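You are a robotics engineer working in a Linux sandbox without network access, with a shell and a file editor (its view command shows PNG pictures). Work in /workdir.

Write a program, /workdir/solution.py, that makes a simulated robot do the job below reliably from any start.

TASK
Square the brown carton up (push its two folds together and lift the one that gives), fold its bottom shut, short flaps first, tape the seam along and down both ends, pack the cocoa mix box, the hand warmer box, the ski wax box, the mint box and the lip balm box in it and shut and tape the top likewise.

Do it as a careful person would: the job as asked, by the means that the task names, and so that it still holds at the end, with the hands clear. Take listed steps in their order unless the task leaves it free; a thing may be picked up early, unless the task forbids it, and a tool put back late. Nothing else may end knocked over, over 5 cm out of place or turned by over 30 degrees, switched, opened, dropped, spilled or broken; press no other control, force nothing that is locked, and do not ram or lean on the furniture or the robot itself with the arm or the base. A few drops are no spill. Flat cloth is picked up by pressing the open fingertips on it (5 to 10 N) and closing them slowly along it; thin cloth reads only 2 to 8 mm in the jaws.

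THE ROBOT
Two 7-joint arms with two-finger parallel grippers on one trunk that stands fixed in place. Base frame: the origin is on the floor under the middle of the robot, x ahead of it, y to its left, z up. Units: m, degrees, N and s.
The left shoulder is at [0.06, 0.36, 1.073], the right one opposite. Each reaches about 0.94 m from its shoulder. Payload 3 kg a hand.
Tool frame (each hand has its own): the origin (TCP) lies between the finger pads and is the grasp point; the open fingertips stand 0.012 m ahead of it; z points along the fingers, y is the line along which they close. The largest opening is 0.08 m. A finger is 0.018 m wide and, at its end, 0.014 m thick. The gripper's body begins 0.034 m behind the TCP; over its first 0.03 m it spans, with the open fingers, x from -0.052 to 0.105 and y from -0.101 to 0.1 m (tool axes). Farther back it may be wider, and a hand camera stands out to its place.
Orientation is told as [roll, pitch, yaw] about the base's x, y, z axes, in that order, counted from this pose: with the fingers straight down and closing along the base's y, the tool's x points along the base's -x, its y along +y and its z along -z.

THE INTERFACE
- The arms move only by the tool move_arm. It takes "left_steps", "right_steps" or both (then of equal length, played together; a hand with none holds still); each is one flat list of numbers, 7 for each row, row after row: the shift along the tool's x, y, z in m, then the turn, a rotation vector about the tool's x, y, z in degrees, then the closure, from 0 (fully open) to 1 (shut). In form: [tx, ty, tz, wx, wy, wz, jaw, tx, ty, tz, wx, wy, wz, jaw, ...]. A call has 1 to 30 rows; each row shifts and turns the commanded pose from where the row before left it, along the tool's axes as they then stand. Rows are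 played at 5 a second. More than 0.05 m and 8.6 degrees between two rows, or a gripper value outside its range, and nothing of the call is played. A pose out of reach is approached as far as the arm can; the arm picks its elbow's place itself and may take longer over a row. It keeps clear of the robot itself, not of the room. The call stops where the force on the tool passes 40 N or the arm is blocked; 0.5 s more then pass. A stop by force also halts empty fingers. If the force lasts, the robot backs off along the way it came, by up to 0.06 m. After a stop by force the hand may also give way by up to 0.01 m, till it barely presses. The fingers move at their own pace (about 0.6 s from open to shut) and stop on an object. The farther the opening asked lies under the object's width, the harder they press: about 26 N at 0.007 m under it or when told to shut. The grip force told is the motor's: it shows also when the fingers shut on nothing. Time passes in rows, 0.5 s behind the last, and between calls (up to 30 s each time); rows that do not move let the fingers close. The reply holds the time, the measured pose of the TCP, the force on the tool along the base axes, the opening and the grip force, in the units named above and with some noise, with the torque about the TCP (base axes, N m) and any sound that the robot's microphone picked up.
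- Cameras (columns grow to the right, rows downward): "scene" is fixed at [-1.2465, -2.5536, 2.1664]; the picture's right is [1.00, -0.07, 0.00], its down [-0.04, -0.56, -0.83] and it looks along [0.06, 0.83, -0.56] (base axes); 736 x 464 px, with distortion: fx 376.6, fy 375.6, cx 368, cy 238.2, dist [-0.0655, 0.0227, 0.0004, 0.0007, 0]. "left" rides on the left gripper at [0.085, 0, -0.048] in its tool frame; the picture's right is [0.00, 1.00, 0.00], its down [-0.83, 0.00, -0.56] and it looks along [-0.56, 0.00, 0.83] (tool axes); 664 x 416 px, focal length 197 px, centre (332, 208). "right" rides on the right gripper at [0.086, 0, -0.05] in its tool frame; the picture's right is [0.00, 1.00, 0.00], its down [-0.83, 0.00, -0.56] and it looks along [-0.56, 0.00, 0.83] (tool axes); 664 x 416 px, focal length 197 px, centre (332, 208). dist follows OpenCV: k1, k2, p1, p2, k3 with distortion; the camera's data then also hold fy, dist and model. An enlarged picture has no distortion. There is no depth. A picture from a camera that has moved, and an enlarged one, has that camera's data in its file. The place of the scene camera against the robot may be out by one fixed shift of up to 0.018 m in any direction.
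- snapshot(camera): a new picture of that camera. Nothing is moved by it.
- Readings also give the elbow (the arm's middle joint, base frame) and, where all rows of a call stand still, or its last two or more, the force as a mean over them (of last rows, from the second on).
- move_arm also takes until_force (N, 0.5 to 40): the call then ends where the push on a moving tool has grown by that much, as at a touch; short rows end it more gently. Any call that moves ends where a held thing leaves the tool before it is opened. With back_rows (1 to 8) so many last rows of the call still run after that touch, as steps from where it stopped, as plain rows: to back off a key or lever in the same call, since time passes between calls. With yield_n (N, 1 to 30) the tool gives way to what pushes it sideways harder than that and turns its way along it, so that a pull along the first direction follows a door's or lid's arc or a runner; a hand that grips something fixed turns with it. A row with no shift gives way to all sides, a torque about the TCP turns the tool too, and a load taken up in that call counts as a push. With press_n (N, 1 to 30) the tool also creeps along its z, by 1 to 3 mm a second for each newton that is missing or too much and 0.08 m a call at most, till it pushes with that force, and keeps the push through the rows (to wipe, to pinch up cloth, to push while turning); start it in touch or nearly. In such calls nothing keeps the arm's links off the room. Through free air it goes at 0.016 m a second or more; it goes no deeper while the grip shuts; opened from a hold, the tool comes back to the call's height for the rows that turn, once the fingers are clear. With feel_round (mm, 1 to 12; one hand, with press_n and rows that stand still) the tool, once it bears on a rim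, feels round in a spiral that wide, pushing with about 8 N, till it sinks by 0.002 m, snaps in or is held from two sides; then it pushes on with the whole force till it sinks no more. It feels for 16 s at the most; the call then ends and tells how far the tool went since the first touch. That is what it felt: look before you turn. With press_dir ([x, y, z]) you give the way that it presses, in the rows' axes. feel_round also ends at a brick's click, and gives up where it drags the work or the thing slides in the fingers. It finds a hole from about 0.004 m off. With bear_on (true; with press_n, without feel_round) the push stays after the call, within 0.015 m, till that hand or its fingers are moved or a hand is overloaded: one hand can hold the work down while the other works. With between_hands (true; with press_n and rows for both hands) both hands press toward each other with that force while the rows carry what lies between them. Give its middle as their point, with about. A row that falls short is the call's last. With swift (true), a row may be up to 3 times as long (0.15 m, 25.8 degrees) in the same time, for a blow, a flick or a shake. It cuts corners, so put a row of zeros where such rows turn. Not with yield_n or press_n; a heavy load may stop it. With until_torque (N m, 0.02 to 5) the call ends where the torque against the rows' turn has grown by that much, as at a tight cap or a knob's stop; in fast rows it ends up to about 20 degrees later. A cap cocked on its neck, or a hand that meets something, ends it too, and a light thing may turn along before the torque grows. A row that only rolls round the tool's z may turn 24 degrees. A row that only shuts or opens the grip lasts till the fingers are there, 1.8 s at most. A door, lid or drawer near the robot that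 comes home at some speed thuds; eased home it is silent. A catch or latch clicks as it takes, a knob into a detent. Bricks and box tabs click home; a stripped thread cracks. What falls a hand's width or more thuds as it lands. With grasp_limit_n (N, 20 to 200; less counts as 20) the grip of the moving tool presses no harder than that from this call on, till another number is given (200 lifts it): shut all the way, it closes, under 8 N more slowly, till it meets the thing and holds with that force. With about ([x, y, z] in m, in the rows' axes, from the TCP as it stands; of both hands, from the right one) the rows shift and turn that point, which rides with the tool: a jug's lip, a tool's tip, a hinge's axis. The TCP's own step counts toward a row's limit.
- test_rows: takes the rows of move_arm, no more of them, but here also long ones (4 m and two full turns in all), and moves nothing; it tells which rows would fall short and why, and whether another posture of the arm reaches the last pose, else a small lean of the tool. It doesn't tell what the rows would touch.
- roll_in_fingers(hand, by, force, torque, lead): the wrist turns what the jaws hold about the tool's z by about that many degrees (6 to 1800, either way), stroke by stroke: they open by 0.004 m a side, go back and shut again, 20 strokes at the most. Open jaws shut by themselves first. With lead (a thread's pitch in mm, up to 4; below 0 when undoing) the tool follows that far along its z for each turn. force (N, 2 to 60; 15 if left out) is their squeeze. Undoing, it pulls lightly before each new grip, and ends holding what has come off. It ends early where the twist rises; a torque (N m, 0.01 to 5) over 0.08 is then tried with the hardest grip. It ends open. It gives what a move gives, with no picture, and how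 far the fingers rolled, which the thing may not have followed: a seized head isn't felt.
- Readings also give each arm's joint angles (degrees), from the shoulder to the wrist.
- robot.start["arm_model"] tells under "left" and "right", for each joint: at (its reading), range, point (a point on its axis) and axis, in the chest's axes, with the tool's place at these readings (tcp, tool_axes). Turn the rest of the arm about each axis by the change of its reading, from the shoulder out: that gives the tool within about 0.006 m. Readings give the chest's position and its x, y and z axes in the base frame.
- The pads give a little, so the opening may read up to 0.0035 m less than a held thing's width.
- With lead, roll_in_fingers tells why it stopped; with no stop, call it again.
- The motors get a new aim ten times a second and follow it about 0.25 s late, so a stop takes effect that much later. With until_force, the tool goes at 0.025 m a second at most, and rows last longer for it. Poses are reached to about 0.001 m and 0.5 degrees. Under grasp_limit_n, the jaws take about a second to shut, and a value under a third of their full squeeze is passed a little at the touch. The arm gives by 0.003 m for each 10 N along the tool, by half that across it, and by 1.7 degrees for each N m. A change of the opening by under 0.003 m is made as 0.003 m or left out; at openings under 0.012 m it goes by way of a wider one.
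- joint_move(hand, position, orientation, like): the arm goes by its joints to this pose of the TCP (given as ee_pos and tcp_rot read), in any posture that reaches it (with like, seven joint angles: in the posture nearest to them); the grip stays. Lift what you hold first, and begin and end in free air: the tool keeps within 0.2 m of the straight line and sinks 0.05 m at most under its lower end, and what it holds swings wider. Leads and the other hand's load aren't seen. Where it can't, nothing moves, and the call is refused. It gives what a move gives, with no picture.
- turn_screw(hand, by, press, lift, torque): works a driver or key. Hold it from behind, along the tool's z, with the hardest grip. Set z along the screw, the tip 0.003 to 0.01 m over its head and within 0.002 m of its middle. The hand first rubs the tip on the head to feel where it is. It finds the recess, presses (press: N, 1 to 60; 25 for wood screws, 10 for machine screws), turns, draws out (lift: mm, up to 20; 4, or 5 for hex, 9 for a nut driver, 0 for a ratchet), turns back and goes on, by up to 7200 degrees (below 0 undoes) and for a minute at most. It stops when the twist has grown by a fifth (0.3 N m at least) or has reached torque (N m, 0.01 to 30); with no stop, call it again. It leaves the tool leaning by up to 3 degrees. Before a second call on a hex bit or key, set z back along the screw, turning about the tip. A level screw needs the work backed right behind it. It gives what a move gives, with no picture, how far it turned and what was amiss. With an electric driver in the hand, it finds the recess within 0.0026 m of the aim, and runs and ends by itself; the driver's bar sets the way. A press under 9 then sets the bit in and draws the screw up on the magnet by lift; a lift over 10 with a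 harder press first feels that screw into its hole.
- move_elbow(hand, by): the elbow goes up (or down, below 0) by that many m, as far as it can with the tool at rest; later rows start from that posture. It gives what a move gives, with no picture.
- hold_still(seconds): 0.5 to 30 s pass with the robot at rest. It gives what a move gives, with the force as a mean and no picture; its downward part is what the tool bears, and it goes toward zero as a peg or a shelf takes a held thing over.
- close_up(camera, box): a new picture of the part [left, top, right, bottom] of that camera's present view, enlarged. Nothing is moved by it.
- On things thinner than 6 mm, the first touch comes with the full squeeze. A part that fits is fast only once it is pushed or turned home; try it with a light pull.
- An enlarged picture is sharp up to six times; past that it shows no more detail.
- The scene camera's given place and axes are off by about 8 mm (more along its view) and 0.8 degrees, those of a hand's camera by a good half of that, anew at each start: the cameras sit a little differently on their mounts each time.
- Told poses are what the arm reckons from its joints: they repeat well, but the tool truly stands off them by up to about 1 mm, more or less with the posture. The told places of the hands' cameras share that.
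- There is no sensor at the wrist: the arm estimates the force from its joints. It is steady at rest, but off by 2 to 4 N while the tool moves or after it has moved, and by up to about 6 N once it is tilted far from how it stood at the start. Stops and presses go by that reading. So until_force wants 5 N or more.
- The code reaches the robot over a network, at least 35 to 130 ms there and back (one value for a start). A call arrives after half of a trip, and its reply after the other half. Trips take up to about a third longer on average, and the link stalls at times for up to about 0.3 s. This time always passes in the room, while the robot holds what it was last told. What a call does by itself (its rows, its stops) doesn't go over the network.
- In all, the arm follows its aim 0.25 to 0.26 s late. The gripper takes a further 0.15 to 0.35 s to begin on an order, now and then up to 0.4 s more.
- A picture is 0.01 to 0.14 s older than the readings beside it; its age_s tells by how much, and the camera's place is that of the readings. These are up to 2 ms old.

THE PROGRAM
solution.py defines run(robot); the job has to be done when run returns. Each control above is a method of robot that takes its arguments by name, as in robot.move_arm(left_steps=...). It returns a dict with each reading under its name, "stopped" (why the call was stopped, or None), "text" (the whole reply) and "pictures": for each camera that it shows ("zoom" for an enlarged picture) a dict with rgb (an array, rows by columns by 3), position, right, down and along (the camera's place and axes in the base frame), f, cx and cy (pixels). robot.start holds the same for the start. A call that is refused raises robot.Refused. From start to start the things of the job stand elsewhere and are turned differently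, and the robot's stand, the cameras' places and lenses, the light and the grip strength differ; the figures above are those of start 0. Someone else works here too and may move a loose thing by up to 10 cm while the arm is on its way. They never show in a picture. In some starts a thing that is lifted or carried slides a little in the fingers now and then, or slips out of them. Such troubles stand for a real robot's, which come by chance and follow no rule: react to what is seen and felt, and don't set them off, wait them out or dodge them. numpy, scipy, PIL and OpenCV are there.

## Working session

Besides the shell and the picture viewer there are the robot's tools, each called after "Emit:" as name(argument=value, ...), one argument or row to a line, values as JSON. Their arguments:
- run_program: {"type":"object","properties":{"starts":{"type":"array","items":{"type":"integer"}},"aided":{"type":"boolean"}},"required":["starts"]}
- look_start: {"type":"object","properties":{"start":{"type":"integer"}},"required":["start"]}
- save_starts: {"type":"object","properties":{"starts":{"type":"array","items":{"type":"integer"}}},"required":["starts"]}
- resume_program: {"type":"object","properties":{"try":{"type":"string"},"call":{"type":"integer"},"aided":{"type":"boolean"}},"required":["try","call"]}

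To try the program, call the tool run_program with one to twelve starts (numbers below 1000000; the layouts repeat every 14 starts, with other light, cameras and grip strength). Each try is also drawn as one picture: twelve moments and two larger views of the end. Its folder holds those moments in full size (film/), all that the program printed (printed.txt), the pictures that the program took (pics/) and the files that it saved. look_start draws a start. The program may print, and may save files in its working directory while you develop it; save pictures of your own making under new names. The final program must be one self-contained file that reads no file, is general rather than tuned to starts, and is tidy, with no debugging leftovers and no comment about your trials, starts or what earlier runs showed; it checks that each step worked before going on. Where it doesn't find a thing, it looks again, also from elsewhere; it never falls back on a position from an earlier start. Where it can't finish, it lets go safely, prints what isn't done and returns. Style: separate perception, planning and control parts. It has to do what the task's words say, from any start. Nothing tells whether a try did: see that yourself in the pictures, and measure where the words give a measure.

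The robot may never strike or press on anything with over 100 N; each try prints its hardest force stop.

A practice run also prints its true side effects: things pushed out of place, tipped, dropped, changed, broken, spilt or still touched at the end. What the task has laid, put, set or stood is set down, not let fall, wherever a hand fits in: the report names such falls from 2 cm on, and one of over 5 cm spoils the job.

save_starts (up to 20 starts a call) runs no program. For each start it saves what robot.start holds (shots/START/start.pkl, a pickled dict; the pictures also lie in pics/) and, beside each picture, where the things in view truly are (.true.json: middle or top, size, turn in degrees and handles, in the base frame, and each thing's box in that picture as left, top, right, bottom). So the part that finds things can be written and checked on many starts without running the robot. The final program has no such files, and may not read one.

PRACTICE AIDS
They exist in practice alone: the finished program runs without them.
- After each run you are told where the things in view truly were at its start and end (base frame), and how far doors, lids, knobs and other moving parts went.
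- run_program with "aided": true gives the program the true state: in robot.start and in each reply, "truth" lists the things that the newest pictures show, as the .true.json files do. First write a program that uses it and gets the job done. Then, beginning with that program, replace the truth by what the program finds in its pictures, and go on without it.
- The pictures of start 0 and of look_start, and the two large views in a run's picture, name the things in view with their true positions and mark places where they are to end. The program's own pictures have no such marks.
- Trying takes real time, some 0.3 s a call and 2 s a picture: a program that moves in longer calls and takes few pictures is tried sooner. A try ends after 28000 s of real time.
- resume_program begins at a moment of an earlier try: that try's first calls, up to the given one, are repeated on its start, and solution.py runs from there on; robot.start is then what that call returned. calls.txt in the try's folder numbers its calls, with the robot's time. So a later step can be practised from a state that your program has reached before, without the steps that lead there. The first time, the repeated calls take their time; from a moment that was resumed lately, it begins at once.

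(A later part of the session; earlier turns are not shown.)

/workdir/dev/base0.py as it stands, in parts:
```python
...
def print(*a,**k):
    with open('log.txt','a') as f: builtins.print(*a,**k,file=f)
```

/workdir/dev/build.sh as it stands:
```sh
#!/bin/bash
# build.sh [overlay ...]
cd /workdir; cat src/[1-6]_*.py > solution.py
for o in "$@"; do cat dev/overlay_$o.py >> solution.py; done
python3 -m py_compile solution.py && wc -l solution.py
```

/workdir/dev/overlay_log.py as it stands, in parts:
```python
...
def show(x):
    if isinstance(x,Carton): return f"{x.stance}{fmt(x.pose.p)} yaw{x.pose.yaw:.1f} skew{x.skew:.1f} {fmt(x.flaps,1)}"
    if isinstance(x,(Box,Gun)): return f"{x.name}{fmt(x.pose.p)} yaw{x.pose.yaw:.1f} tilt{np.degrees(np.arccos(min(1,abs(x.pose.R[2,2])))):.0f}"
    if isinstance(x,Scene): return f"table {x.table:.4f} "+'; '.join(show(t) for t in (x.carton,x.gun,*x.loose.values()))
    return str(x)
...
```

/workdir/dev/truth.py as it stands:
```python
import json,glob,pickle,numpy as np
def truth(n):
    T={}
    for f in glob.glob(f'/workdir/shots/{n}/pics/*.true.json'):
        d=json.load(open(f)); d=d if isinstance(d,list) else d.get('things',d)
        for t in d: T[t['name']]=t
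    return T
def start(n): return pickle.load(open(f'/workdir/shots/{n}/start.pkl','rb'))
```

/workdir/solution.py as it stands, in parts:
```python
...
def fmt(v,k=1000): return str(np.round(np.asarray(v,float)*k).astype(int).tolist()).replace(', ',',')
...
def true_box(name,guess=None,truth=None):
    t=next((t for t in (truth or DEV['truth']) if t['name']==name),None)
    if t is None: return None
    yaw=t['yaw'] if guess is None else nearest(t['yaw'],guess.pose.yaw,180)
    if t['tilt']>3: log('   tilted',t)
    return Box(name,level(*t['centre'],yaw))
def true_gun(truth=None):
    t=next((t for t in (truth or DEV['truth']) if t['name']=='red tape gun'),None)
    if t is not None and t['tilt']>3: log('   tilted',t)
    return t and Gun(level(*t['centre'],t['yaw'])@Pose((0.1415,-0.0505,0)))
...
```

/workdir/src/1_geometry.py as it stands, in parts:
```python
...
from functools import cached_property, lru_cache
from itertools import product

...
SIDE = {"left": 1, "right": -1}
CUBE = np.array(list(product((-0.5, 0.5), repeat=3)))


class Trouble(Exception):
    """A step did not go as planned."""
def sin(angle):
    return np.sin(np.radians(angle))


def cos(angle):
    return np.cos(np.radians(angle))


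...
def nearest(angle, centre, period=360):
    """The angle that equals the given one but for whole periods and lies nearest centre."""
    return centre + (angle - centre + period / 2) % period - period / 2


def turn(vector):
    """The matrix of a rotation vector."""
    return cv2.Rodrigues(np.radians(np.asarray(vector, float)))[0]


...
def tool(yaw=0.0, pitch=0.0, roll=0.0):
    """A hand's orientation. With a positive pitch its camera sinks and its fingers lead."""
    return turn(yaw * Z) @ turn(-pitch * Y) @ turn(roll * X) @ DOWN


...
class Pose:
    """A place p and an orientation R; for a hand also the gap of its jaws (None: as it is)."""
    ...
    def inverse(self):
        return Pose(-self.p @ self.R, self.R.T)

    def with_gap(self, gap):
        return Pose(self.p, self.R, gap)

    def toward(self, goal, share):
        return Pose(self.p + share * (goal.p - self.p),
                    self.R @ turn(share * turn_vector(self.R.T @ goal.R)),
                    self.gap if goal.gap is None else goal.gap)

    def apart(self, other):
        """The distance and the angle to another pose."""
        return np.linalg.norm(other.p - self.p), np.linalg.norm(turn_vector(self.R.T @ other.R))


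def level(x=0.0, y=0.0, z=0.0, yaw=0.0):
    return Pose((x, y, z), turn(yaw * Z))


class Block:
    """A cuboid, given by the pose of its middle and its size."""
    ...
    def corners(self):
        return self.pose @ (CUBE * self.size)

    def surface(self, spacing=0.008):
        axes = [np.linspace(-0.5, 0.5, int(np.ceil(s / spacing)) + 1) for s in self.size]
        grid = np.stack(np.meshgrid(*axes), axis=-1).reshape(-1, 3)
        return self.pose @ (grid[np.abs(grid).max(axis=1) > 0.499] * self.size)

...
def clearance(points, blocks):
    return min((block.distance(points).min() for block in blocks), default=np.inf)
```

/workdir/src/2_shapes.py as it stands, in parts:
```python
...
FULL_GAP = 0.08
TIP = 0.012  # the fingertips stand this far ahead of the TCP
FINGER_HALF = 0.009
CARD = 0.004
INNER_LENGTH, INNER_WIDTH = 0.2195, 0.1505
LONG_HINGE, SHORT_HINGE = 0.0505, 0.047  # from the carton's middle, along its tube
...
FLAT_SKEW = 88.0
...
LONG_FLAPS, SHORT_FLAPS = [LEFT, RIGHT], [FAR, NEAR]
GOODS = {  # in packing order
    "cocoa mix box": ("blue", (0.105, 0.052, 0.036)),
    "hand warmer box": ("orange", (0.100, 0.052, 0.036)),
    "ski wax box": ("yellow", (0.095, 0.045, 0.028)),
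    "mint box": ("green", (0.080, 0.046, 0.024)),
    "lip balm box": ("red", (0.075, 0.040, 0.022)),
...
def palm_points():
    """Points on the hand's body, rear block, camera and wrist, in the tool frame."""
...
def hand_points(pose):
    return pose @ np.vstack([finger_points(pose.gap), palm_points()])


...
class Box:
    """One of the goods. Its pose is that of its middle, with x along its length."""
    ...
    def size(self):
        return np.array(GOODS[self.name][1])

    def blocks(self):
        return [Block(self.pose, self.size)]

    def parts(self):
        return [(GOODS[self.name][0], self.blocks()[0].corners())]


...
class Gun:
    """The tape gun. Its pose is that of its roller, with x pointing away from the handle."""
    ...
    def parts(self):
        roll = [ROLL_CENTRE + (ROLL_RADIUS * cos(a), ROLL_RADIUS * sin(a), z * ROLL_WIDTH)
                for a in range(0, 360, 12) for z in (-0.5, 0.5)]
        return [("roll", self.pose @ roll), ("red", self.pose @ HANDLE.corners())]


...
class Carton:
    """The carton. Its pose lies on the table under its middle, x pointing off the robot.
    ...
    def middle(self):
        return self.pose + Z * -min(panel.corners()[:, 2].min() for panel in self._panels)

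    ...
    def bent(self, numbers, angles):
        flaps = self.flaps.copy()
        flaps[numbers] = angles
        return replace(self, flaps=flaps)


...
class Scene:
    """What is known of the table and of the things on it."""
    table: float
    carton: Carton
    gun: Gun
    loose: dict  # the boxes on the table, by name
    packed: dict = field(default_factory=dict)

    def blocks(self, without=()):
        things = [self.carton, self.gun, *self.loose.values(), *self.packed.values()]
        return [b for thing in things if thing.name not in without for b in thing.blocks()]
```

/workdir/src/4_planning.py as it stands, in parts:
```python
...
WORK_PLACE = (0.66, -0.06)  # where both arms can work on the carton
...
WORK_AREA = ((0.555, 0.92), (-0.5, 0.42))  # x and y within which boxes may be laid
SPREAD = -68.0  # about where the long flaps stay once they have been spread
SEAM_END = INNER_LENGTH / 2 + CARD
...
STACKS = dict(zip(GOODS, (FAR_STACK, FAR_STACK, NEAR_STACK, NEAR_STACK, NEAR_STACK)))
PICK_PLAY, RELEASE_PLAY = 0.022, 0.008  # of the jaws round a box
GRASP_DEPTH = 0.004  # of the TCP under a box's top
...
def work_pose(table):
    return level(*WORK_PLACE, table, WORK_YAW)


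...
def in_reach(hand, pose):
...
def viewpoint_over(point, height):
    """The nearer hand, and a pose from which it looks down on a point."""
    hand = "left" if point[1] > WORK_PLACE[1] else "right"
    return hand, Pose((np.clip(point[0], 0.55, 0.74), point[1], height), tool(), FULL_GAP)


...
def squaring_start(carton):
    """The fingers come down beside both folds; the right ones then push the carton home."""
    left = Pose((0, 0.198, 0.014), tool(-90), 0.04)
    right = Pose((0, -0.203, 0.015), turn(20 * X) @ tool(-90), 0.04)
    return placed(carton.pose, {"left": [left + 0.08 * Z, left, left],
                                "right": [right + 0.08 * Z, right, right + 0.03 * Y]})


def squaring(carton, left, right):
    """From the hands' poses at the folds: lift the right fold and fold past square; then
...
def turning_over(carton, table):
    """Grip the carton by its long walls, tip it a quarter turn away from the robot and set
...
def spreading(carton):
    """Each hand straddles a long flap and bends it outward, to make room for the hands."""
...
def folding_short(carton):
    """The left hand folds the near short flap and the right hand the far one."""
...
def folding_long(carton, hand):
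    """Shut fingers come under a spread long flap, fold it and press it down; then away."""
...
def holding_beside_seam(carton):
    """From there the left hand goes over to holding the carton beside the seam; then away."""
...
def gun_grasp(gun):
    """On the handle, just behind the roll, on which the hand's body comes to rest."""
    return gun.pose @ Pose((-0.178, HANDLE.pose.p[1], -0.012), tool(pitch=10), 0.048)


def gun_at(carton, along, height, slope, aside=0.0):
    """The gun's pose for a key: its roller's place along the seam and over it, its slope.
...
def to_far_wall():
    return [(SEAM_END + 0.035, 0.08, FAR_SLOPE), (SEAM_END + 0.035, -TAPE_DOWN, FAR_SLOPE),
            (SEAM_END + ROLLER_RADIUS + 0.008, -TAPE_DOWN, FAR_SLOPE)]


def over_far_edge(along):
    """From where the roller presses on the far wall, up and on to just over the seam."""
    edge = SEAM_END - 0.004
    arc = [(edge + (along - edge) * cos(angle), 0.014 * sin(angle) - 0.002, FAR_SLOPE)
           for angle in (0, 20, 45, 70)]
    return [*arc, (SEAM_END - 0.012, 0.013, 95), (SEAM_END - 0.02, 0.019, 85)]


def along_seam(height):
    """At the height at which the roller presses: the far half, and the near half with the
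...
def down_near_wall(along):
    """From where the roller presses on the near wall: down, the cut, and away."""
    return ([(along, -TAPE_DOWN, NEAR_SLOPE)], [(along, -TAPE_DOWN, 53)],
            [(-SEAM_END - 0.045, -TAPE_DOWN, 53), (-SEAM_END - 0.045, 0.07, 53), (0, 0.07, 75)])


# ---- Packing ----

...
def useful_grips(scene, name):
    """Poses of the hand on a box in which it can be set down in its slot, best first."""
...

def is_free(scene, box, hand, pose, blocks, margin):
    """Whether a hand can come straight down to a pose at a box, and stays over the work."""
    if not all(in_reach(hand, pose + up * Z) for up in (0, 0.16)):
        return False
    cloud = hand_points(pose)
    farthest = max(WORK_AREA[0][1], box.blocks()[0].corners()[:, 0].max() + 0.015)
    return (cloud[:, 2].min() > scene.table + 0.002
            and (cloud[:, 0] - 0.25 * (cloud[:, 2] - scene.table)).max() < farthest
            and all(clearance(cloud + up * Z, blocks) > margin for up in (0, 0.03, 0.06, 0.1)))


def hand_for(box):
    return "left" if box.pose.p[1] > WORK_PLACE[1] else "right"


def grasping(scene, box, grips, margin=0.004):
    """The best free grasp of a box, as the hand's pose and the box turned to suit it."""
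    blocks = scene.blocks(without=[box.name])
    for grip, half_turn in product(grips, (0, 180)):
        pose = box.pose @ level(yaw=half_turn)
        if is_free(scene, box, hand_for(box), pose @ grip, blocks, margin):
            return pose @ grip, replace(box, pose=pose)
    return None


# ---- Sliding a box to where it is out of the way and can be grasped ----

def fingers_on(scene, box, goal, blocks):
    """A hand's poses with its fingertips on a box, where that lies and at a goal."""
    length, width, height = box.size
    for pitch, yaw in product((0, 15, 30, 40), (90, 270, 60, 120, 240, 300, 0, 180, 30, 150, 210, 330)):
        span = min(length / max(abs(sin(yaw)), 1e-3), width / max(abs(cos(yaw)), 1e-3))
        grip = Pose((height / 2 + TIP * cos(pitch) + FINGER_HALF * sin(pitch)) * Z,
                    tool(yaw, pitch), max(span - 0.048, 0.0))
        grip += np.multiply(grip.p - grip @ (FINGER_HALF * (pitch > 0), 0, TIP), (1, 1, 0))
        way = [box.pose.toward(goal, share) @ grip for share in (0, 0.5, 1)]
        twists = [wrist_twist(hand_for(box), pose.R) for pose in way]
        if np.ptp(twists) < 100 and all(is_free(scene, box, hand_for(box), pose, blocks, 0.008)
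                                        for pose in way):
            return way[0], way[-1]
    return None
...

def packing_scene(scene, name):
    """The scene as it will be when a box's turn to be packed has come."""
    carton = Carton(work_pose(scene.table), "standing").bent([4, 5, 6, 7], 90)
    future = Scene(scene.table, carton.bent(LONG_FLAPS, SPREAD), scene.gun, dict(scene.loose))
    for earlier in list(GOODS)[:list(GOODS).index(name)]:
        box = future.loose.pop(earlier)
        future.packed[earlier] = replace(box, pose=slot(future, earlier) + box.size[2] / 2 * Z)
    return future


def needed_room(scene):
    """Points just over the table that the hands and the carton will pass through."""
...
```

View /workdir/v/a.png

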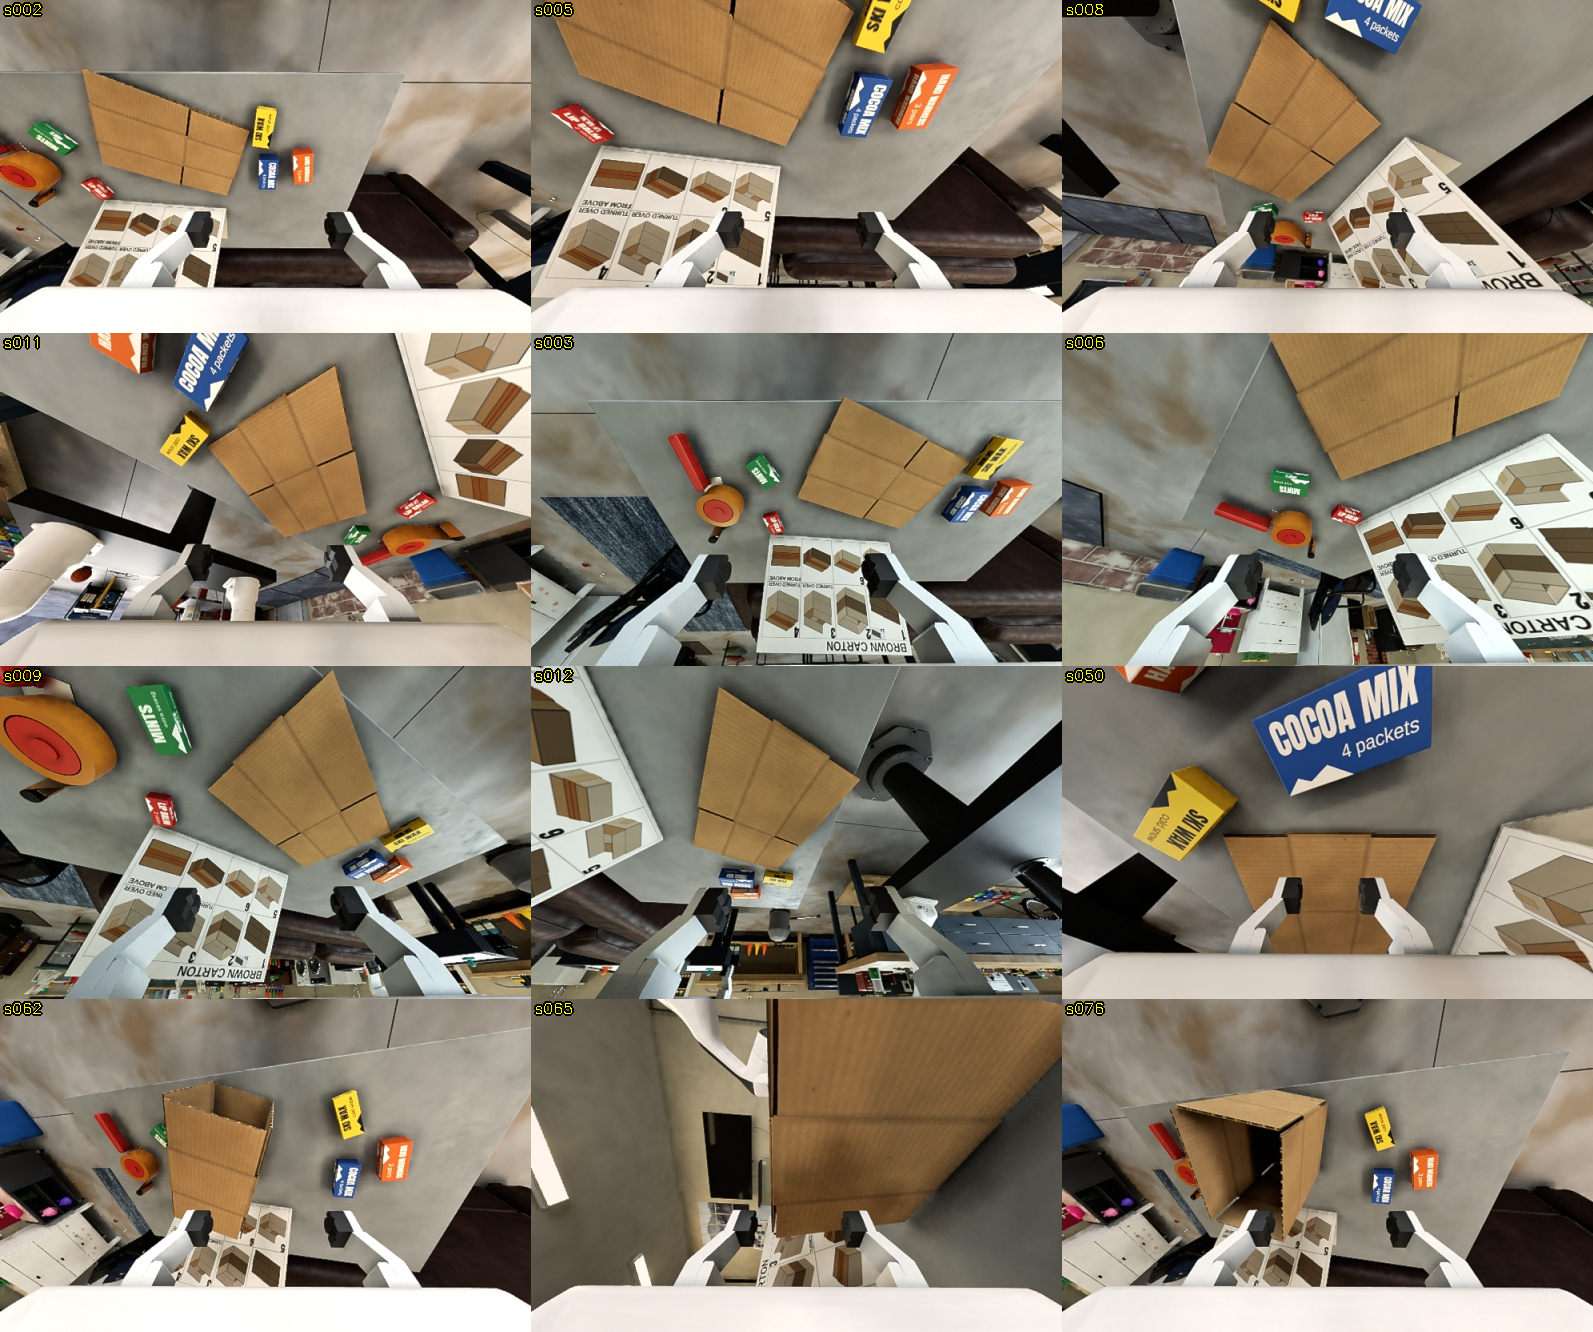

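```bash
cd /workdir; mkdir -p bak; cp -r src bak/src_ctx6; python3 - <<'E'
import re
p='src/4_planning.py'; s=open(p).read()
a=s.index('def is_free(scene, box, hand, pose'); b=s.index('def packing_scene')
new='''def is_free(scene, box, hand, pose, blocks, margin):
    """Whether a hand can come straight down to a pose at a box, and stays over the work."""
    if not all(in_reach(hand, pose + up * Z) for up in (0, 0.12)):
        return False
    cloud = hand_points(pose)
    farthest = max(WORK_AREA[0][1], box.blocks()[0].corners()[:, 0].max() + 0.015)
    return (cloud[:, 2].min() > scene.table + 0.002
            and (cloud[:, 0] - 0.4 * (cloud[:, 2] - scene.table)).max() < farthest
            and all(clearance(cloud + up * Z, blocks) > margin for up in (0, 0.03, 0.06, 0.1)))


def hand_for(point):
    return "left" if point[1] > WORK_PLACE[1] else "right"


def grasp_to_pack(scene, box, grips, margin=0.004):
    """The best free one of these grips: the hand's pose, and the box in its tool frame."""
    if not box.lies_flat():
        return None
    blocks = scene.blocks(without=[box.name])
    for grip, half_turn in product(grips, (0, 180)):
        pose = box.upright() @ level(yaw=half_turn) @ grip
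        if is_free(scene, box, hand_for(box.pose.p), pose, blocks, margin):
            return pose, Box(box.name, grip.inverse())
    return None


# ---- Moving a box to where it is out of the way and can be grasped ----

def any_grasps(scene, box):
    """The free grasps of a box that lies on any face, the plainest first: the hand's pose,
    and the box in its tool frame once the jaws have turned it into line."""
    blocks, options = scene.blocks(without=[box.name]), []
    for frame in QUARTER_TURNS:
        length, width, height = np.abs(box.size @ frame)
        if (box.pose.R @ frame)[2, 2] < 0.7 or width > FULL_GAP - PICK_PLAY:
            continue
        for end, pitch, askew in product((0, 1, -1), range(-45, 46, 15), (0, 13, -13, 25, -25)):
            spot = (end * max(length / 2 - 0.016, 0), 0, height / 2 - GRASP_DEPTH)
            gap = min((width + 2 * FINGER_HALF * abs(sin(askew))) / cos(askew) + PICK_PLAY, FULL_GAP)
            grasp, grip = (Pose(R=frame) @ Pose(spot, tool(yaw, pitch), gap) for yaw in (askew, 0))
            options.append((20 * abs(end) + abs(pitch) + 3 * abs(askew), box.pose @ grasp, grip))
    for _, grasp, grip in sorted(options, key=lambda option: option[0]):
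        if (is_free(scene, box, hand_for(box.pose.p), grasp, blocks, 0.005)
                and clearance(grasp @ palm_points(), box.blocks()) > 0.005):
            yield grasp, Box(box.name, grip.inverse())


def laying_down(scene, hand, held, is_good):
    """A hand's pose that lays its box on the table at a good place near the old one.

    The box is laid flat. Held by its large faces, it is stood on its end in the open
    instead, from where another grasp can lay it flat.
    """
    flat = abs(held.pose.R[1, 1]) > 0.7
    axis = 2 if flat else 0
    stance = max((frame for frame in QUARTER_TURNS if abs(frame[2, axis]) > 0.5),
                 key=lambda frame: -(frame @ held.pose.R.T)[2, 2])
    if (stance @ held.pose.R.T)[2, 2] > -0.6:
        return None
    blocks, old = scene.blocks(without=[held.name]), scene.loose[held.name].pose
    skin = Block(Pose(), held.size).surface(0.012)
    (near, far), (right, left) = WORK_AREA
    places = [level(x, y, scene.table + held.size[axis] / 2, yaw) @ Pose(R=stance)
              for x in np.arange(near + 0.035, far - 0.08, 0.025)
              for y in np.arange(right, left, 0.025) if hand_for((x, y)) == hand
              for yaw in range(0, 360, 30)]
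    for place in sorted(places, key=lambda pose: np.linalg.norm(pose.p - old.p)):
        box, points = Box(held.name, place), place @ skin
        release = (place @ held.pose.inverse()).with_gap(held.size[3 - axis if flat else 2] + PICK_PLAY)
        if (points[:, 0].min() > near and in_reach(hand, release)
                and clearance(points, blocks) > (0.02 if flat else 0.06)
                and is_free(scene, box, hand, release, blocks, 0.008)
                and (not flat or is_good(box))):
            return release
    return None


def grasp_to_move(scene, box, is_good):
    """A grasp from which a box can be laid down at a good place, or None."""
    hand = hand_for(box.pose.p)
    return next(((grasp, held) for grasp, held in any_grasps(scene, box)
                 if laying_down(scene, hand, held, is_good)), None)


'''
new=new.replace("held.size[3 - axis if flat else 2]","held.size[1 if flat else 2]")
s=s[:a]+new+s[b:]
s=s.replace('''    hand = "left" if point[1] > WORK_PLACE[1] else "right"
    return hand, Pose((np.clip''','''    return hand_for(point), Pose((np.clip''')
open(p,'w').write(s)
p='src/1_geometry.py'; s=open(p).read()
s=s.replace('''CUBE = np.array(list(product((-0.5, 0.5), repeat=3)))
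''','''CUBE = np.array(list(product((-0.5, 0.5), repeat=3)))
QUARTER_TURNS = np.round(Rotation.create_group("O").as_matrix())  # those that keep a cube
''')
open(p,'w').write(s)
p='src/2_shapes.py'; s=open(p).read()
s=s.replace('''    def blocks(self):
        return [Block(self.pose, self.size)]
''','''    def lies_flat(self):
        return abs(self.pose.R[2, 2]) > cos(8)

    def upright(self):
        """Its pose if it lay quite flat, with z up."""
        return level(*self.pose.p, self.pose.yaw)

    def blocks(self):
        return [Block(self.pose, self.size)]
''')
open(p,'w').write(s)
E
cat > dev/plan_test.py <<'E'
import sys,time; sys.path.insert(0,'/workdir'); sys.path.insert(0,'/workdir/dev')
from solution import *
from truth import truth
np.set_printoptions(suppress=True,precision=3,linewidth=200)
GUNS={0:([0.76,-0.53,0.769],0),4:([0.76,-0.53,0.769],0),13:([0.76,-0.53,0.769],0)}
def scene_of(n):
    T=list(truth(n).values()); t=next(t for t in T if t['name']=='brown carton inside')
    f=level(*t['top'][:2],0.74,t['yaw']+90)@Pose((0.0445,-0.075,0))
    return Scene(0.74,Carton(f,'flat',FLAT_SKEW),true_gun(T) or Gun(level(*GUNS[n][0],GUNS[n][1])@Pose((0.1415,-0.0505,0))),{k:true_box(k,None,T) for k in GOODS})
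if __name__=='__main__':
    scene=scene_of(5); t0=time.time()
    grips={name:useful_grips(packing_scene(scene,name),name) for name in GOODS}; print(time.time()-t0)
    for n in range(14):
        scene=scene_of(n); t0=time.time(); out=[]
        if len(sys.argv)>1:
            k=list(GOODS)[n%5]; b=scene.loose[k]; scene.loose[k]=Box(k,Pose((*b.pose.p[:2],0.74+b.size[1]/2),b.pose.R@turn(90*X)))
        for _ in range(12):
            room=needed_room(scene); futures={name:packing_scene(scene,name) for name in GOODS}
            def is_good(box,margin=0.012): return clearance(room,box.blocks())>margin and grasp_to_pack(futures[box.name],box,grips[box.name],margin)
            awk=sorted([b for b in scene.loose.values() if not is_good(b,0.005)],key=lambda b:-b.pose.p[0])
            if not awk: break
            for b in awk:
                s=grasp_to_move(scene,b,is_good)
                if s: break
            else: out.append(f'STUCK {[b.name for b in awk]}'); break
            g,held=s; rel=laying_down(scene,hand_for(b.pose.p),held,is_good); now=g@held.pose
            nb=Box(b.name,rel@held.pose); out.append(f"{b.name.split()[0]} {fmt((nb.pose.p-b.pose.p)[:2])} askew{now.apart(b.pose)[1]:.0f} off{np.linalg.norm(held.pose.p)*1000:.0f} tilt{np.degrees(np.arccos(-g.R[2,2])):.0f}"); scene.loose[b.name]=nb
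        print(n,'%.1fs'%(time.time()-t0),' | '.join(out),flush=True)
E
dev/build.sh log truth; timeout 500 python3 dev/plan_test.py
```

```text
1424 solution.py
4.2494590282440186
0 0.9s lip [-41,-8] askew25 off23 tilt30 | cocoa [33,-9] askew0 off14 tilt0 | ski [-8,28] askew0 off10 tilt0
1 0.3s ski [8,6] askew0 off10 tilt0 | STUCK ['lip balm box']
2 0.7s cocoa [7,2] askew0 off14 tilt0 | lip [-9,-26] askew0 off7 tilt0 | mint [-11,0] askew0 off8 tilt0
3 2.4s mint [-107,-235] askew0 off8 tilt15 | lip [2,-1] askew0 off7 tilt0
4 0.8s cocoa [-69,115] askew0 off39 tilt30 | mint [12,-30] askew0 off8 tilt0
5 1.2s lip [-192,-16] askew25 off7 tilt15 | cocoa [12,9] askew0 off14 tilt0 | STUCK ['mint box']
6 2.3s mint [64,41] askew0 off25 tilt15 | STUCK ['lip balm box']
7 0.4s lip [-83,-35] askew25 off7 tilt45 | mint [11,-13] askew0 off8 tilt0
8 1.5s lip [-242,-16] askew25 off7 tilt0
9 0.9s ski [6,-3] askew0 off10 tilt0 | mint [-45,-27] askew0 off25 tilt0 | STUCK ['cocoa mix box']
10 0.9s ski [-65,35] askew0 off10 tilt0
11 2.3s cocoa [-75,-8] askew13 off39 tilt30 | lip [-40,-31] askew25 off7 tilt15 | mint [-42,21] askew25 off25 tilt0
12 0.2s cocoa [-75,2] askew13 off39 tilt30
13 0.0s 
```

```bash
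cd /workdir; cat > dev/t3.py <<'E'
from plan_test import *
for n,name in ((1,'lip balm box'),(6,'lip balm box'),(9,'cocoa mix box')):
    scene=scene_of(n); box=scene.loose[name]; print(n,show(box)); hand=hand_for(box.pose.p); blocks=scene.blocks(without=[name])
    for half,end,pitch,askew,roll in product((0,180),(0,1,-1),range(-45,46,15),(0,13,-13,25,-25,35,-35,45,-45),(0,10,-10)):
        l,w,h=box.size; gap=(w+0.018*abs(sin(askew)))/cos(askew)
        if gap>0.07: continue
        pose=box.pose@level(yaw=half)@Pose((end*(l/2-0.016),0,h/2-0.004),tool(askew,pitch,roll),min(gap+0.022,0.08))
        if in_reach(hand,pose):
            c=hand_points(pose); print('  ',half,end,pitch,askew,roll,'up',in_reach(hand,pose+0.06*Z),in_reach(hand,pose+0.12*Z),'low %.3f'%(c[:,2].min()-.74),'far %.3f'%((c[:,0]-0.4*(c[:,2]-.74)).max()),'clear %.3f'%clearance(c,blocks),'palm %.3f'%clearance(pose@palm_points(),box.blocks())) if c[:,2].min()>0.741 and (c[:,0]-0.4*(c[:,2]-.74)).max()<0.95 else None
E
cd dev; python3 t3.py | awk 'NR<70'
```

```text
1 lip balm box[867,-255,751] yaw98.0 tilt0
   0 0 -45 25 0 up True True low 0.003 far 0.925 clear -0.001 palm 0.006
   0 0 -45 35 0 up True True low 0.003 far 0.912 clear -0.001 palm 0.006
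   0 0 -30 25 0 up True True low 0.003 far 0.930 clear 0.011 palm 0.015
   0 0 -30 35 0 up True True low 0.003 far 0.919 clear 0.014 palm 0.015
   0 0 -15 35 0 up True True low 0.004 far 0.926 clear 0.017 palm 0.024
   0 0 15 -35 0 up True True low 0.004 far 0.940 clear 0.002 palm 0.024
   0 0 30 -25 0 up True True low 0.003 far 0.942 clear 0.005 palm 0.015
   0 0 30 -35 0 up True True low 0.003 far 0.935 clear 0.002 palm 0.015
   0 1 -45 25 0 up True True low 0.003 far 0.922 clear -0.001 palm 0.016
   0 1 -45 35 0 up True True low 0.003 far 0.909 clear -0.001 palm 0.015
   0 1 -30 25 0 up True True low 0.003 far 0.927 clear 0.006 palm 0.020
   0 1 -30 35 0 up True True low 0.003 far 0.916 clear 0.009 palm 0.018
   0 1 -15 35 0 up True True low 0.004 far 0.923 clear 0.011 palm 0.024
   0 1 15 -35 0 up True True low 0.004 far 0.937 clear -0.002 palm 0.024
   0 1 30 -25 0 up True True low 0.003 far 0.939 clear -0.000 palm 0.015
   0 1 30 -35 0 up True True low 0.003 far 0.932 clear -0.001 palm 0.015
   0 -1 -45 25 0 up True True low 0.003 far 0.928 clear 0.002 palm 0.002
   0 -1 -45 35 0 up True True low 0.003 far 0.915 clear -0.001 palm 0.004
   0 -1 -30 25 0 up True True low 0.003 far 0.933 clear 0.016 palm 0.013
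   0 -1 -30 35 0 up True True low 0.003 far 0.922 clear 0.018 palm 0.015
   0 -1 -15 35 0 up True True low 0.004 far 0.929 clear 0.023 palm 0.024
   0 -1 15 -35 0 up True True low 0.004 far 0.943 clear 0.009 palm 0.024
   0 -1 30 -25 0 up True True low 0.003 far 0.945 clear 0.010 palm 0.020
   0 -1 30 -35 0 up True True low 0.003 far 0.938 clear 0.008 palm 0.018
   180 0 -45 -25 0 up True True low 0.003 far 0.942 clear 0.003 palm 0.006
   180 0 -30 -25 0 up True True low 0.003 far 0.942 clear 0.005 palm 0.015
   180 0 15 35 0 up True True low 0.004 far 0.926 clear 0.017 palm 0.024
   180 0 30 25 0 up True True low 0.003 far 0.930 clear -0.001 palm 0.015
   180 0 30 35 0 up True True low 0.003 far 0.919 clear -0.001 palm 0.015
   180 1 -45 -25 0 up True True low 0.003 far 0.945 clear 0.008 palm 0.016
   180 1 -30 -25 0 up True True low 0.003 far 0.945 clear 0.010 palm 0.020
   180 1 15 35 0 up True True low 0.004 far 0.929 clear 0.023 palm 0.024
   180 1 30 25 0 up True True low 0.003 far 0.933 clear -0.001 palm 0.015
   180 1 30 35 0 up True True low 0.003 far 0.922 clear -0.001 palm 0.015
   180 -1 -45 -25 0 up True True low 0.003 far 0.939 clear -0.002 palm 0.002
   180 -1 -30 -25 0 up True True low 0.003 far 0.939 clear -0.000 palm 0.013
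   180 -1 15 35 0 up True True low 0.004 far 0.923 clear 0.011 palm 0.024
   180 -1 30 25 0 up True True low 0.003 far 0.927 clear -0.001 palm 0.020
   180 -1 30 35 0 up True True low 0.003 far 0.916 clear -0.001 palm 0.018
6 lip balm box[892,-193,751] yaw-94.0 tilt0
   180 0 30 -35 0 up True True low 0.003 far 0.948 clear 0.001 palm 0.015
   180 -1 30 -35 0 up True True low 0.003 far 0.947 clear 0.013 palm 0.018
9 cocoa mix box[899,164,758] yaw90.0 tilt0
   180 0 30 25 10 up True True low 0.009 far 0.947 clear 0.012 palm 0.014
   180 -1 30 25 10 up True True low 0.009 far 0.947 clear 0.006 palm 0.015
```

```bash
cd /workdir; cat > dev/t4.py <<'E'
from plan_test import *
def low(paths,name,frame):
    out=[]
    for h,path in paths.items():
        P=np.vstack([hand_points(p if p.gap is not None else p.with_gap(0.04)) for p in path]); P=frame.inverse()@P
        for z in (0.04,0.062):
            Q=P[P[:,2]<z]
            if len(Q): out.append(f'{h} <{z}: x{fmt([Q[:,0].min(),Q[:,0].max()])} y{fmt([Q[:,1].min(),Q[:,1].max()])}')
        out.append(f'{h} min {P[:,2].min():.3f}')
    print(name,'; '.join(out))
W=work_pose(.74); c=Carton(W,'flat',FLAT_SKEW); s=squaring_start(c); low(s,'start',W)
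for d in (0.01,):
    st,sq=squaring(c,s['left'][1],s['right'][1]+W.R@Y*d)
    for k,p in enumerate(st): low(p,f'square{k}',W)
print(fmt(W.inverse()@sq.pose.p))
c=sq
for k in range(3):
    st,res=turning_over(c,.74)
    allp={h:sum((p[h] for p,_ in st),[]) for h in SIDE}; low(allp,f'turn{k}',W); c=res
    if k==0:
        low(spreading(c),'spread',W); c2=c.bent(LONG_FLAPS,-72); low(folding_long(c2,'left'),'long',W); c=c.bent([0,1,2,3],90)
low(spreading(c),'spread',W); c=c.bent(LONG_FLAPS,-75); low(folding_short(c),'short',W); low(folding_long(c,'left'),'longL',W); low(folding_long(c,'right'),'longR',W); low(holding_beside_seam(c),'beside',W)
g=Gun(Pose()); held=gun_grasp(g).inverse()
keys=to_far_wall()+over_far_edge(0.125)+sum(along_seam(0.01),[])+sum(down_near_wall(-0.125),[])
low({'right':[(gun_at(c,*k)@held.inverse()).with_gap(0.022) for k in keys]},'tape',W)
P=W.inverse()@np.vstack([gun_at(c,*k)@p for k in keys for _,p in g.parts()]); print('gun',P[:,2].min(),P[P[:,2]<0.05].min(0),P[P[:,2]<0.05].max(0),P.max(0))
E
cd dev; python3 t4.py
```

```text
start left <0.04: x[-46,47] y[188,208]; left <0.062: x[-102,102] y[143,218]; left min 0.002; right <0.04: x[-47,47] y[-223,-160]; right <0.062: x[-102,102] y[-277,-160]; right min 0.001
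square0 left <0.04: x[-46,47] y[182,207]; left <0.062: x[-102,102] y[137,218]; left min 0.002; right <0.04: x[-102,102] y[-215,-166]; right <0.062: x[-102,102] y[-263,-160]; right min 0.001
square1 left min 0.139; right <0.04: x[-102,102] y[-247,-116]; right <0.062: x[-102,102] y[-266,-111]; right min 0.017
square2 left min 0.215; right <0.04: x[-34,35] y[-242,-167]; right <0.062: x[-102,102] y[-271,-156]; right min 0.037
[0,-51,0]
turn0 left min 0.066; right min 0.066
spread left min 0.156; right min 0.156
long left min 0.104
turn1 left <0.062: x[-102,-96] y[119,197]; left min 0.056; right <0.062: x[-102,-96] y[-197,-119]; right min 0.056
turn2 left <0.062: x[-60,93] y[114,232]; left min 0.044; right <0.062: x[-60,93] y[-232,-114]; right min 0.044
spread left min 0.082; right min 0.082
short left min 0.092; right min 0.093
longL left <0.04: x[-20,20] y[232,295]; left <0.062: x[-20,20] y[119,324]; left min 0.023
longR right <0.04: x[-20,20] y[-295,-232]; right <0.062: x[-20,20] y[-324,-119]; right min 0.023
beside left <0.062: x[-20,20] y[151,159]; left min 0.054
tape right <0.062: x[-307,-303] y[-53,-25]; right min 0.060Traceback (most recent call last):
  File "/workdir/dev/t4.py", line 26, in <module>
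    P=W.inverse()@np.vstack([gun_at(c,*k)@p for k in keys for _,p in g.parts()]); print('gun',P[:,2].min(),P[P[:,2]<0.05].min(0),P[P[:,2]<0.05].max(0),P.max(0))
                                                                                                           ~~~~~~~~~~~~~~~~~~^^^
    return umr_minimum(a, axis, None, out, keepdims, initial, where)
ValueError: zero-size array to reduction operation minimum which has no identity
```

```bash
cd /workdir; cat > dev/t5.py <<'E'
from plan_test import *
W=work_pose(.74)
def cl(paths,blocks): return clearance(np.vstack([hand_points(p if p.gap is not None else p.with_gap(0.04)) for path in paths.values() for p in path]),blocks)
for n in range(14):
    sc=scene_of(n); g=sc.gun.blocks(); c=sc.carton; s=squaring_start(c); st,sq=squaring(c,s['left'][1],s['right'][1]+c.pose.R@Y*0.01)
    top=Carton(W,'standing').bent([4,5,6,7],90).bent(LONG_FLAPS,-75)
    ly=turning_over(top.bent([0,1,2,3,4,5,6,7],[90]*4+[0]*4),.74)[1]
    print(n,'gun: start %.3f'%cl(s,g),'square',['%.3f'%cl(p,g) for p in st],'long %.3f'%cl(folding_long(top,'right'),g),'turn %.3f'%min(cl(p,g) for p,_ in turning_over(ly,.74)[0]),'| boxes',{k.split()[0]:'%.3f'%min(cl(p,b.blocks()) for p in [s,*st]) for k,b in sc.loose.items() if min(cl(p,b.blocks()) for p in [s,*st])<0.02})
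E
cd dev; python3 t5.py
```

```text
0 gun: start 0.124 square ['0.135', '0.122', '0.116'] long 0.153 turn 0.093 | boxes {'cocoa': '0.018', 'mint': '0.019'}
1 gun: start 0.068 square ['0.079', '0.073', '0.063'] long 0.178 turn 0.124 | boxes {'mint': '-0.001'}
2 gun: start 0.078 square ['0.088', '0.068', '0.070'] long 0.111 turn 0.061 | boxes {'cocoa': '0.006', 'mint': '-0.001', 'lip': '-0.004'}
3 gun: start 0.053 square ['0.066', '0.043', '0.044'] long 0.035 turn 0.039 | boxes {'ski': '0.014', 'mint': '0.004'}
4 gun: start 0.089 square ['0.099', '0.070', '0.071'] long 0.153 turn 0.093 | boxes {'mint': '-0.007'}
5 gun: start 0.075 square ['0.089', '0.052', '0.054'] long 0.128 turn 0.060 | boxes {'cocoa': '0.012', 'mint': '0.010', 'lip': '0.020'}
6 gun: start 0.100 square ['0.111', '0.072', '0.075'] long 0.068 turn 0.025 | boxes {'cocoa': '0.017'}
7 gun: start 0.085 square ['0.096', '0.087', '0.080'] long 0.070 turn 0.059 | boxes {'ski': '0.015', 'mint': '-0.002'}
8 gun: start 0.038 square ['0.051', '0.030', '0.033'] long 0.123 turn 0.068 | boxes {'cocoa': '0.009', 'mint': '0.006', 'lip': '0.018'}
9 gun: start 0.066 square ['0.077', '0.045', '0.046'] long 0.083 turn 0.037 | boxes {'hand': '0.015', 'mint': '-0.002', 'lip': '0.018'}
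10 gun: start 0.068 square ['0.079', '0.046', '0.046'] long 0.123 turn 0.068 | boxes {'ski': '0.006', 'mint': '0.020'}
11 gun: start 0.078 square ['0.090', '0.054', '0.055'] long 0.046 turn 0.023 | boxes {}
12 gun: start 0.083 square ['0.089', '0.080', '0.083'] long 0.094 turn 0.061 | boxes {'mint': '0.009'}
13 gun: start 0.108 square ['0.121', '0.075', '0.076'] long 0.153 turn 0.093 | boxes {'mint': '0.007'}
```

```bash
cd /workdir; python3 - <<'E'
p='src/4_planning.py'; s=open(p).read()
a=s.index('# ---- Packing ----'); b=s.index('def is_free(scene, box, hand, pose')
new='''# ---- Packing: all in the frame of the carton ----

def slots(packed, name):
    """The places where a box would lie firm and under the rim, the usual one first. Each is
    the pose of the middle of its underside, with x pointing to the nearer end wall."""
    size = np.array(GOODS[name][1])
    usual_x, usual_y, usual_yaw = STACKS[name]
    others = np.vstack([box.blocks()[0].surface(0.005) for box in packed.values()] or [[0, 0, -1]])
    steps = product(np.arange(-0.12, 0.121, 0.006), np.arange(-0.048, 0.05, 0.006),
                    (0, -27, -54, 27, 63))
    for dx, dy, dyaw in sorted(steps, key=lambda step: np.hypot(*step[:2]) + abs(step[2]) / 2000):
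        x = usual_x + dx
        floor = level(x, usual_y + dy, FLOOR, nearest(usual_yaw + dyaw, 180 * (x < 0), 180))
        if (np.abs(floor @ (CUBE * size))[:, :2] > (INNER_LENGTH / 2, INNER_WIDTH / 2)).any():
            continue
        points = floor.inverse() @ others
        under = points[(np.abs(points[:, :2]) < size[:2] / 2 + 0.001).all(axis=1)]
        height = under[:, 2].max(initial=0)
        support = under[under[:, 2] > height - 0.005, :2]
        firm = height == 0 or min(*support.max(axis=0), *-support.min(axis=0)) > 0.008
        if firm and FLOOR + height + size[2] < RIM:
            yield floor + height * Z


def setting_down(packed, slot, held):
    """The best pose in which to let go of a box that is held at a pose in the tool frame,
    and how far it would then still be above its slot.

    The hand is wider than the carton and stops at its rim. A box that has to go deeper is
    therefore tilted, so that one end touches down, and settles about that edge.
    """
    length, width, height = held.size
    panels = Carton(Pose(), "standing").bent([4, 5, 6, 7], 90).blocks()
    walls = panels[:4] + [panels[4 + number] for number in SHORT_FLAPS]
    others = [box.blocks()[0] for box in packed.values()]
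    beside = [block for block in others if block.corners()[:, 2].max() > slot.p[2] + 0.006]
    skin = held.blocks()[0].surface(0.012)
    options = [(np.inf, None, np.inf)]
    for pitch in (10, 5, 15, 0, 20):
        box = Pose(R=tool(pitch=pitch)) @ held.pose
        end = -1 if box.R[2, 0] > 0 else 1
        edge = box @ (end * length / 2, 0, -height / 2)
        pose = slot @ Pose(end * length / 2 * X - edge, tool(pitch=pitch), width + RELEASE_PLAY)
        if clearance(pose @ skin, walls + beside) < 0.001:
            continue
        cloud = hand_points(pose)
        for short in np.arange(-0.002, 0.02, 0.002):
            way = np.vstack([cloud + (short + up) * Z for up in (0, 0.025, 0.05)])
            if clearance(way, walls + others) > 0.004:
                tilt = np.degrees(np.arcsin(abs(box.R[2, 0])))
                options.append((short + tilt * 4e-5, pose + short * Z, short))
                break
    return min(options, key=lambda option: option[0])[1:]


def slot_and_grips(packed, name):
    """A slot for a box, and the hand's poses on it from which it can be set down there."""
    length, width, height = GOODS[name][1]
    choices = [(0, -lean) for lean in (0, -10, 10, -20)]
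    choices += [(length / 2 - 0.016, -lean) for lean in (0, 10, 18, 25, 31, 37)]
    for slot in islice(slots(packed, name), 0, 400, 1 if len(packed) else 1):
        ranked = []
        for offset, pitch in choices:
            grip = Pose((offset, 0, height / 2 - GRASP_DEPTH), tool(pitch=pitch), width + PICK_PLAY)
            short = setting_down(packed, slot, Box(name, grip.inverse()))[1]
            if short < 0.012:
                ranked.append((short + 5e-5 * abs(pitch) + 0.02 * offset, grip))
        if ranked:
            return slot, [grip for _, grip in sorted(ranked, key=lambda entry: entry[0])]
    raise Trouble(f"there is no place for the {name} in the carton")


@lru_cache(maxsize=None)
def usual_grips():
    """By name, the grips that the boxes need if all of them go where they usually do."""
    packed, grips = {}, {}
    for name, (_, size) in GOODS.items():
        slot, grips[name] = slot_and_grips(packed, name)
        packed[name] = Box(name, slot + size[2] / 2 * Z)
    return grips


def is_inside(box):
    low, high = np.sort(box.blocks()[0].corners(), axis=0)[[0, -1]]
    return (np.maximum(-low, high) < (SEAM_END + 0.004, INNER_WIDTH / 2 + 0.008, RIM + 0.004)).all()


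# ---- Grasping a box ----

'''
new=new.replace("islice(slots(packed, name), 0, 400, 1 if len(packed) else 1)","islice(slots(packed, name), 200)")
s=s[:a]+new+s[b:]
a=s.index('def packing_scene')
s=s[:a]+'''def fingers_on(scene, box, shift, blocks):
    """A hand's pose with its fingertips on a box, from which it can go on by a shift."""
    length, width, height = box.size
    for pitch, yaw in product((0, 30, 40), (90, 270, 60, 120, 240, 300, 0, 180, 30, 150, 210, 330)):
        span = min(length / max(abs(sin(yaw)), 1e-3), width / max(abs(cos(yaw)), 1e-3))
        grip = Pose((height / 2 + TIP * cos(pitch) + FINGER_HALF * sin(pitch)) * Z,
                    tool(yaw, pitch), max(span - 0.048, 0.012))
        grip += np.multiply(grip.p - grip @ (FINGER_HALF * (pitch > 0), 0, TIP), (1, 1, 0))
        pose = box.upright() @ grip
        if all(is_free(scene, box, hand_for(box.pose.p), pose + share * shift, blocks, 0.008)
               for share in (0, 0.5, 1)):
            return pose
    return None


def dragging(scene, box):
    """For a box that cannot be grasped: the hand's pose on its top, and the shortest shift
    that takes it well out to where it can be; or None."""
    blocks = scene.blocks(without=[box.name])
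    skin = box.blocks()[0].surface(0.012)
    room = min(clearance(skin, blocks) - 0.001, 0.006)
    for distance, heading in product((0.03, 0.045, 0.06, 0.09, 0.12), range(-180, 180, 30)):
        shift = distance * turn(heading * Z) @ X
        way = np.vstack([skin + share * shift for share in np.linspace(0, 1, 8)])
        if (box.lies_flat() and way[:, 0].min() > WORK_AREA[0][0] and clearance(way, blocks) > room
                and all(any(any_grasps(scene, Box(box.name, box.pose + share * shift)))
                        for share in (0.7, 1))):
            pose = fingers_on(scene, box, shift, blocks)
            if pose:
                return pose, shift
    return None


def packing_scene(scene, name):
    """The table as it will be when a box's turn to be packed has come."""
    carton = Carton(work_pose(scene.table), "standing").bent([4, 5, 6, 7], 90)
    later = list(GOODS)[list(GOODS).index(name):]
    return Scene(scene.table, carton.bent(LONG_FLAPS, SPREAD), scene.gun,
                 {other: box for other, box in scene.loose.items() if other in later})


def needed_room(scene):
    """Points just over the table that the hands and the carton will pass through."""
    clouds = [Block(work_pose(scene.table), (0.3, 0.2, 0.02)).surface(0.015)]
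    if scene.carton.stance == "flat":
        start = squaring_start(scene.carton)
        home = start["right"][1].toward(start["right"][2], 0.3)
        for paths in (start, *squaring(scene.carton, start["left"][1], home)[0]):
            clouds += [hand_points(pose.with_gap(0.04)) for path in paths.values() for pose in path]
    points = np.vstack(clouds)
    return points[points[:, 2] < scene.table + 0.06]
'''
s=s.replace('''PICK_PLAY, RELEASE_PLAY''','''FLOOR, RIM = 2 * CARD - 0.001, LONG_HINGE + SHORT_HINGE - 0.002  # inside, over the table
PICK_PLAY, RELEASE_PLAY''',1)
open(p,'w').write(s)
p='src/1_geometry.py'; s=open(p).read()
s=s.replace("from itertools import product","from itertools import islice, product")
open(p,'w').write(s)
p='src/2_shapes.py'; s=open(p).read()
s=s.replace('''    packed: dict = field(default_factory=dict)

    def blocks(self, without=()):
        things = [self.carton, self.gun, *self.loose.values(), *self.packed.values()]
''','''    packed: dict = field(default_factory=dict)  # those in the carton, in its frame

    def blocks(self, without=()):
        things = [self.carton, self.gun, *self.loose.values(),
                  *(Box(name, self.carton.pose @ box.pose) for name, box in self.packed.items())]
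''')
open(p,'w').write(s)
E
python3 - <<'E'
p='/workdir/dev/plan_test.py'; s=open(p).read()
a=s.index("if __name__")
s=s[:a]+'''if __name__=='__main__':
    t0=time.time(); grips=usual_grips(); print(time.time()-t0,{k:len(v) for k,v in grips.items()})
    c=Carton(Pose(),'standing').bent([4,5,6,7],90); print(c.middle.p,[b.corners()[:,2].max() for b in c.blocks()[8:]],RIM)
    for n in range(14):
        scene=scene_of(n); t0=time.time(); out=[]
        if len(sys.argv)>1:
            k=list(GOODS)[n%5]; b=scene.loose[k]; scene.loose[k]=Box(k,Pose((*b.pose.p[:2],0.74+b.size[1]/2),b.pose.R@turn(90*X)))
        for phase in range(2):
          if phase: scene.carton=Carton(work_pose(.74),'standing').bent([4,5,6,7],90); out.append('||')
          for _ in range(12):
            room=needed_room(scene); futures={name:packing_scene(scene,name) for name in GOODS}
            def is_good(box,margin=0.012): return clearance(room,box.blocks())>margin and grasp_to_pack(futures[box.name],box,grips[box.name],margin)
            awk=sorted([b for b in scene.loose.values() if not is_good(b,0.005)],key=lambda b:-b.pose.p[0])
            if not awk: break
            for b in awk:
                s=grasp_to_move(scene,b,is_good)
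                if s:
                    g,held=s; rel=laying_down(scene,hand_for(b.pose.p),held,is_good); now=g@held.pose
                    nb=Box(b.name,rel@held.pose); out.append(f"{b.name.split()[0]} {fmt((nb.pose.p-b.pose.p)[:2])} askew{now.apart(b.pose)[1]:.0f} off{np.linalg.norm(held.pose.p)*1000:.0f} tilt{np.degrees(np.arccos(-g.R[2,2])):.0f}"); scene.loose[b.name]=nb; break
                s=not any(any_grasps(scene,b)) and dragging(scene,b)
                if s: out.append(f"drag {b.name.split()[0]} {fmt(s[1][:2])}"); scene.loose[b.name]=Box(b.name,b.pose+s[1]*0.8); break
            else: out.append(f'STUCK {[(b.name,clearance(room,b.blocks())<0.005) for b in awk]}'); break
        print(n,'%.1fs'%(time.time()-t0),' | '.join(out),flush=True)
'''
open(p,'w').write(s)
E
dev/build.sh log truth; timeout 560 python3 dev/plan_test.py
```

```text
1484 solution.py
2.598724842071533 {'cocoa mix box': 5, 'hand warmer box': 10, 'ski wax box': 3, 'mint box': 6, 'lip balm box': 10}
[0.    0.    0.053] [np.float64(0.0040000000000000036), np.float64(0.0040000000000000036), np.float64(0.007500000000000007), np.float64(0.007500000000000007)] 0.0955
0 1.1s lip [-41,-8] askew25 off23 tilt30 | cocoa [33,-9] askew0 off14 tilt0 | ski [-8,28] askew0 off10 tilt0 | ||
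1 1.6s drag lip [-15,-26] | lip [-65,-149] askew25 off7 tilt30 | ski [8,6] askew0 off10 tilt0 | mint [-1,-39] askew0 off8 tilt0 | ||
2 0.8s cocoa [7,2] askew0 off14 tilt0 | lip [-9,-26] askew0 off7 tilt0 | mint [-11,0] askew0 off8 tilt0 | ||
3 2.3s mint [-107,-235] askew0 off8 tilt15 | lip [2,-1] askew0 off7 tilt0 | ||
4 1.6s cocoa [-69,115] askew0 off39 tilt30 | mint [-38,-30] askew0 off8 tilt0 | ||
5 2.9s lip [-192,-16] askew25 off7 tilt15 | cocoa [12,9] askew0 off14 tilt0 | drag mint [26,15] | mint [7,-26] askew25 off8 tilt15 | ||
6 4.0s drag lip [-90,0] | lip [-180,-82] askew0 off7 tilt0 | mint [64,41] askew0 off25 tilt15 | ||
7 0.8s lip [-83,-35] askew25 off7 tilt45 | mint [11,-38] askew0 off8 tilt0 | ||
8 1.5s lip [-242,-16] askew25 off7 tilt0 | ||
9 5.6s ski [6,-3] askew0 off10 tilt0 | mint [-45,-52] askew0 off25 tilt0 | STUCK [('cocoa mix box', np.False_)] | || | STUCK [('cocoa mix box', np.False_)]
10 1.1s ski [-65,35] askew0 off10 tilt0 | ||
11 2.5s cocoa [-75,-8] askew13 off39 tilt30 | lip [-40,-31] askew25 off7 tilt15 | mint [-42,-29] askew25 off25 tilt0 | ||
12 0.3s cocoa [-75,2] askew13 off39 tilt30 | ||
13 0.1s ||
```

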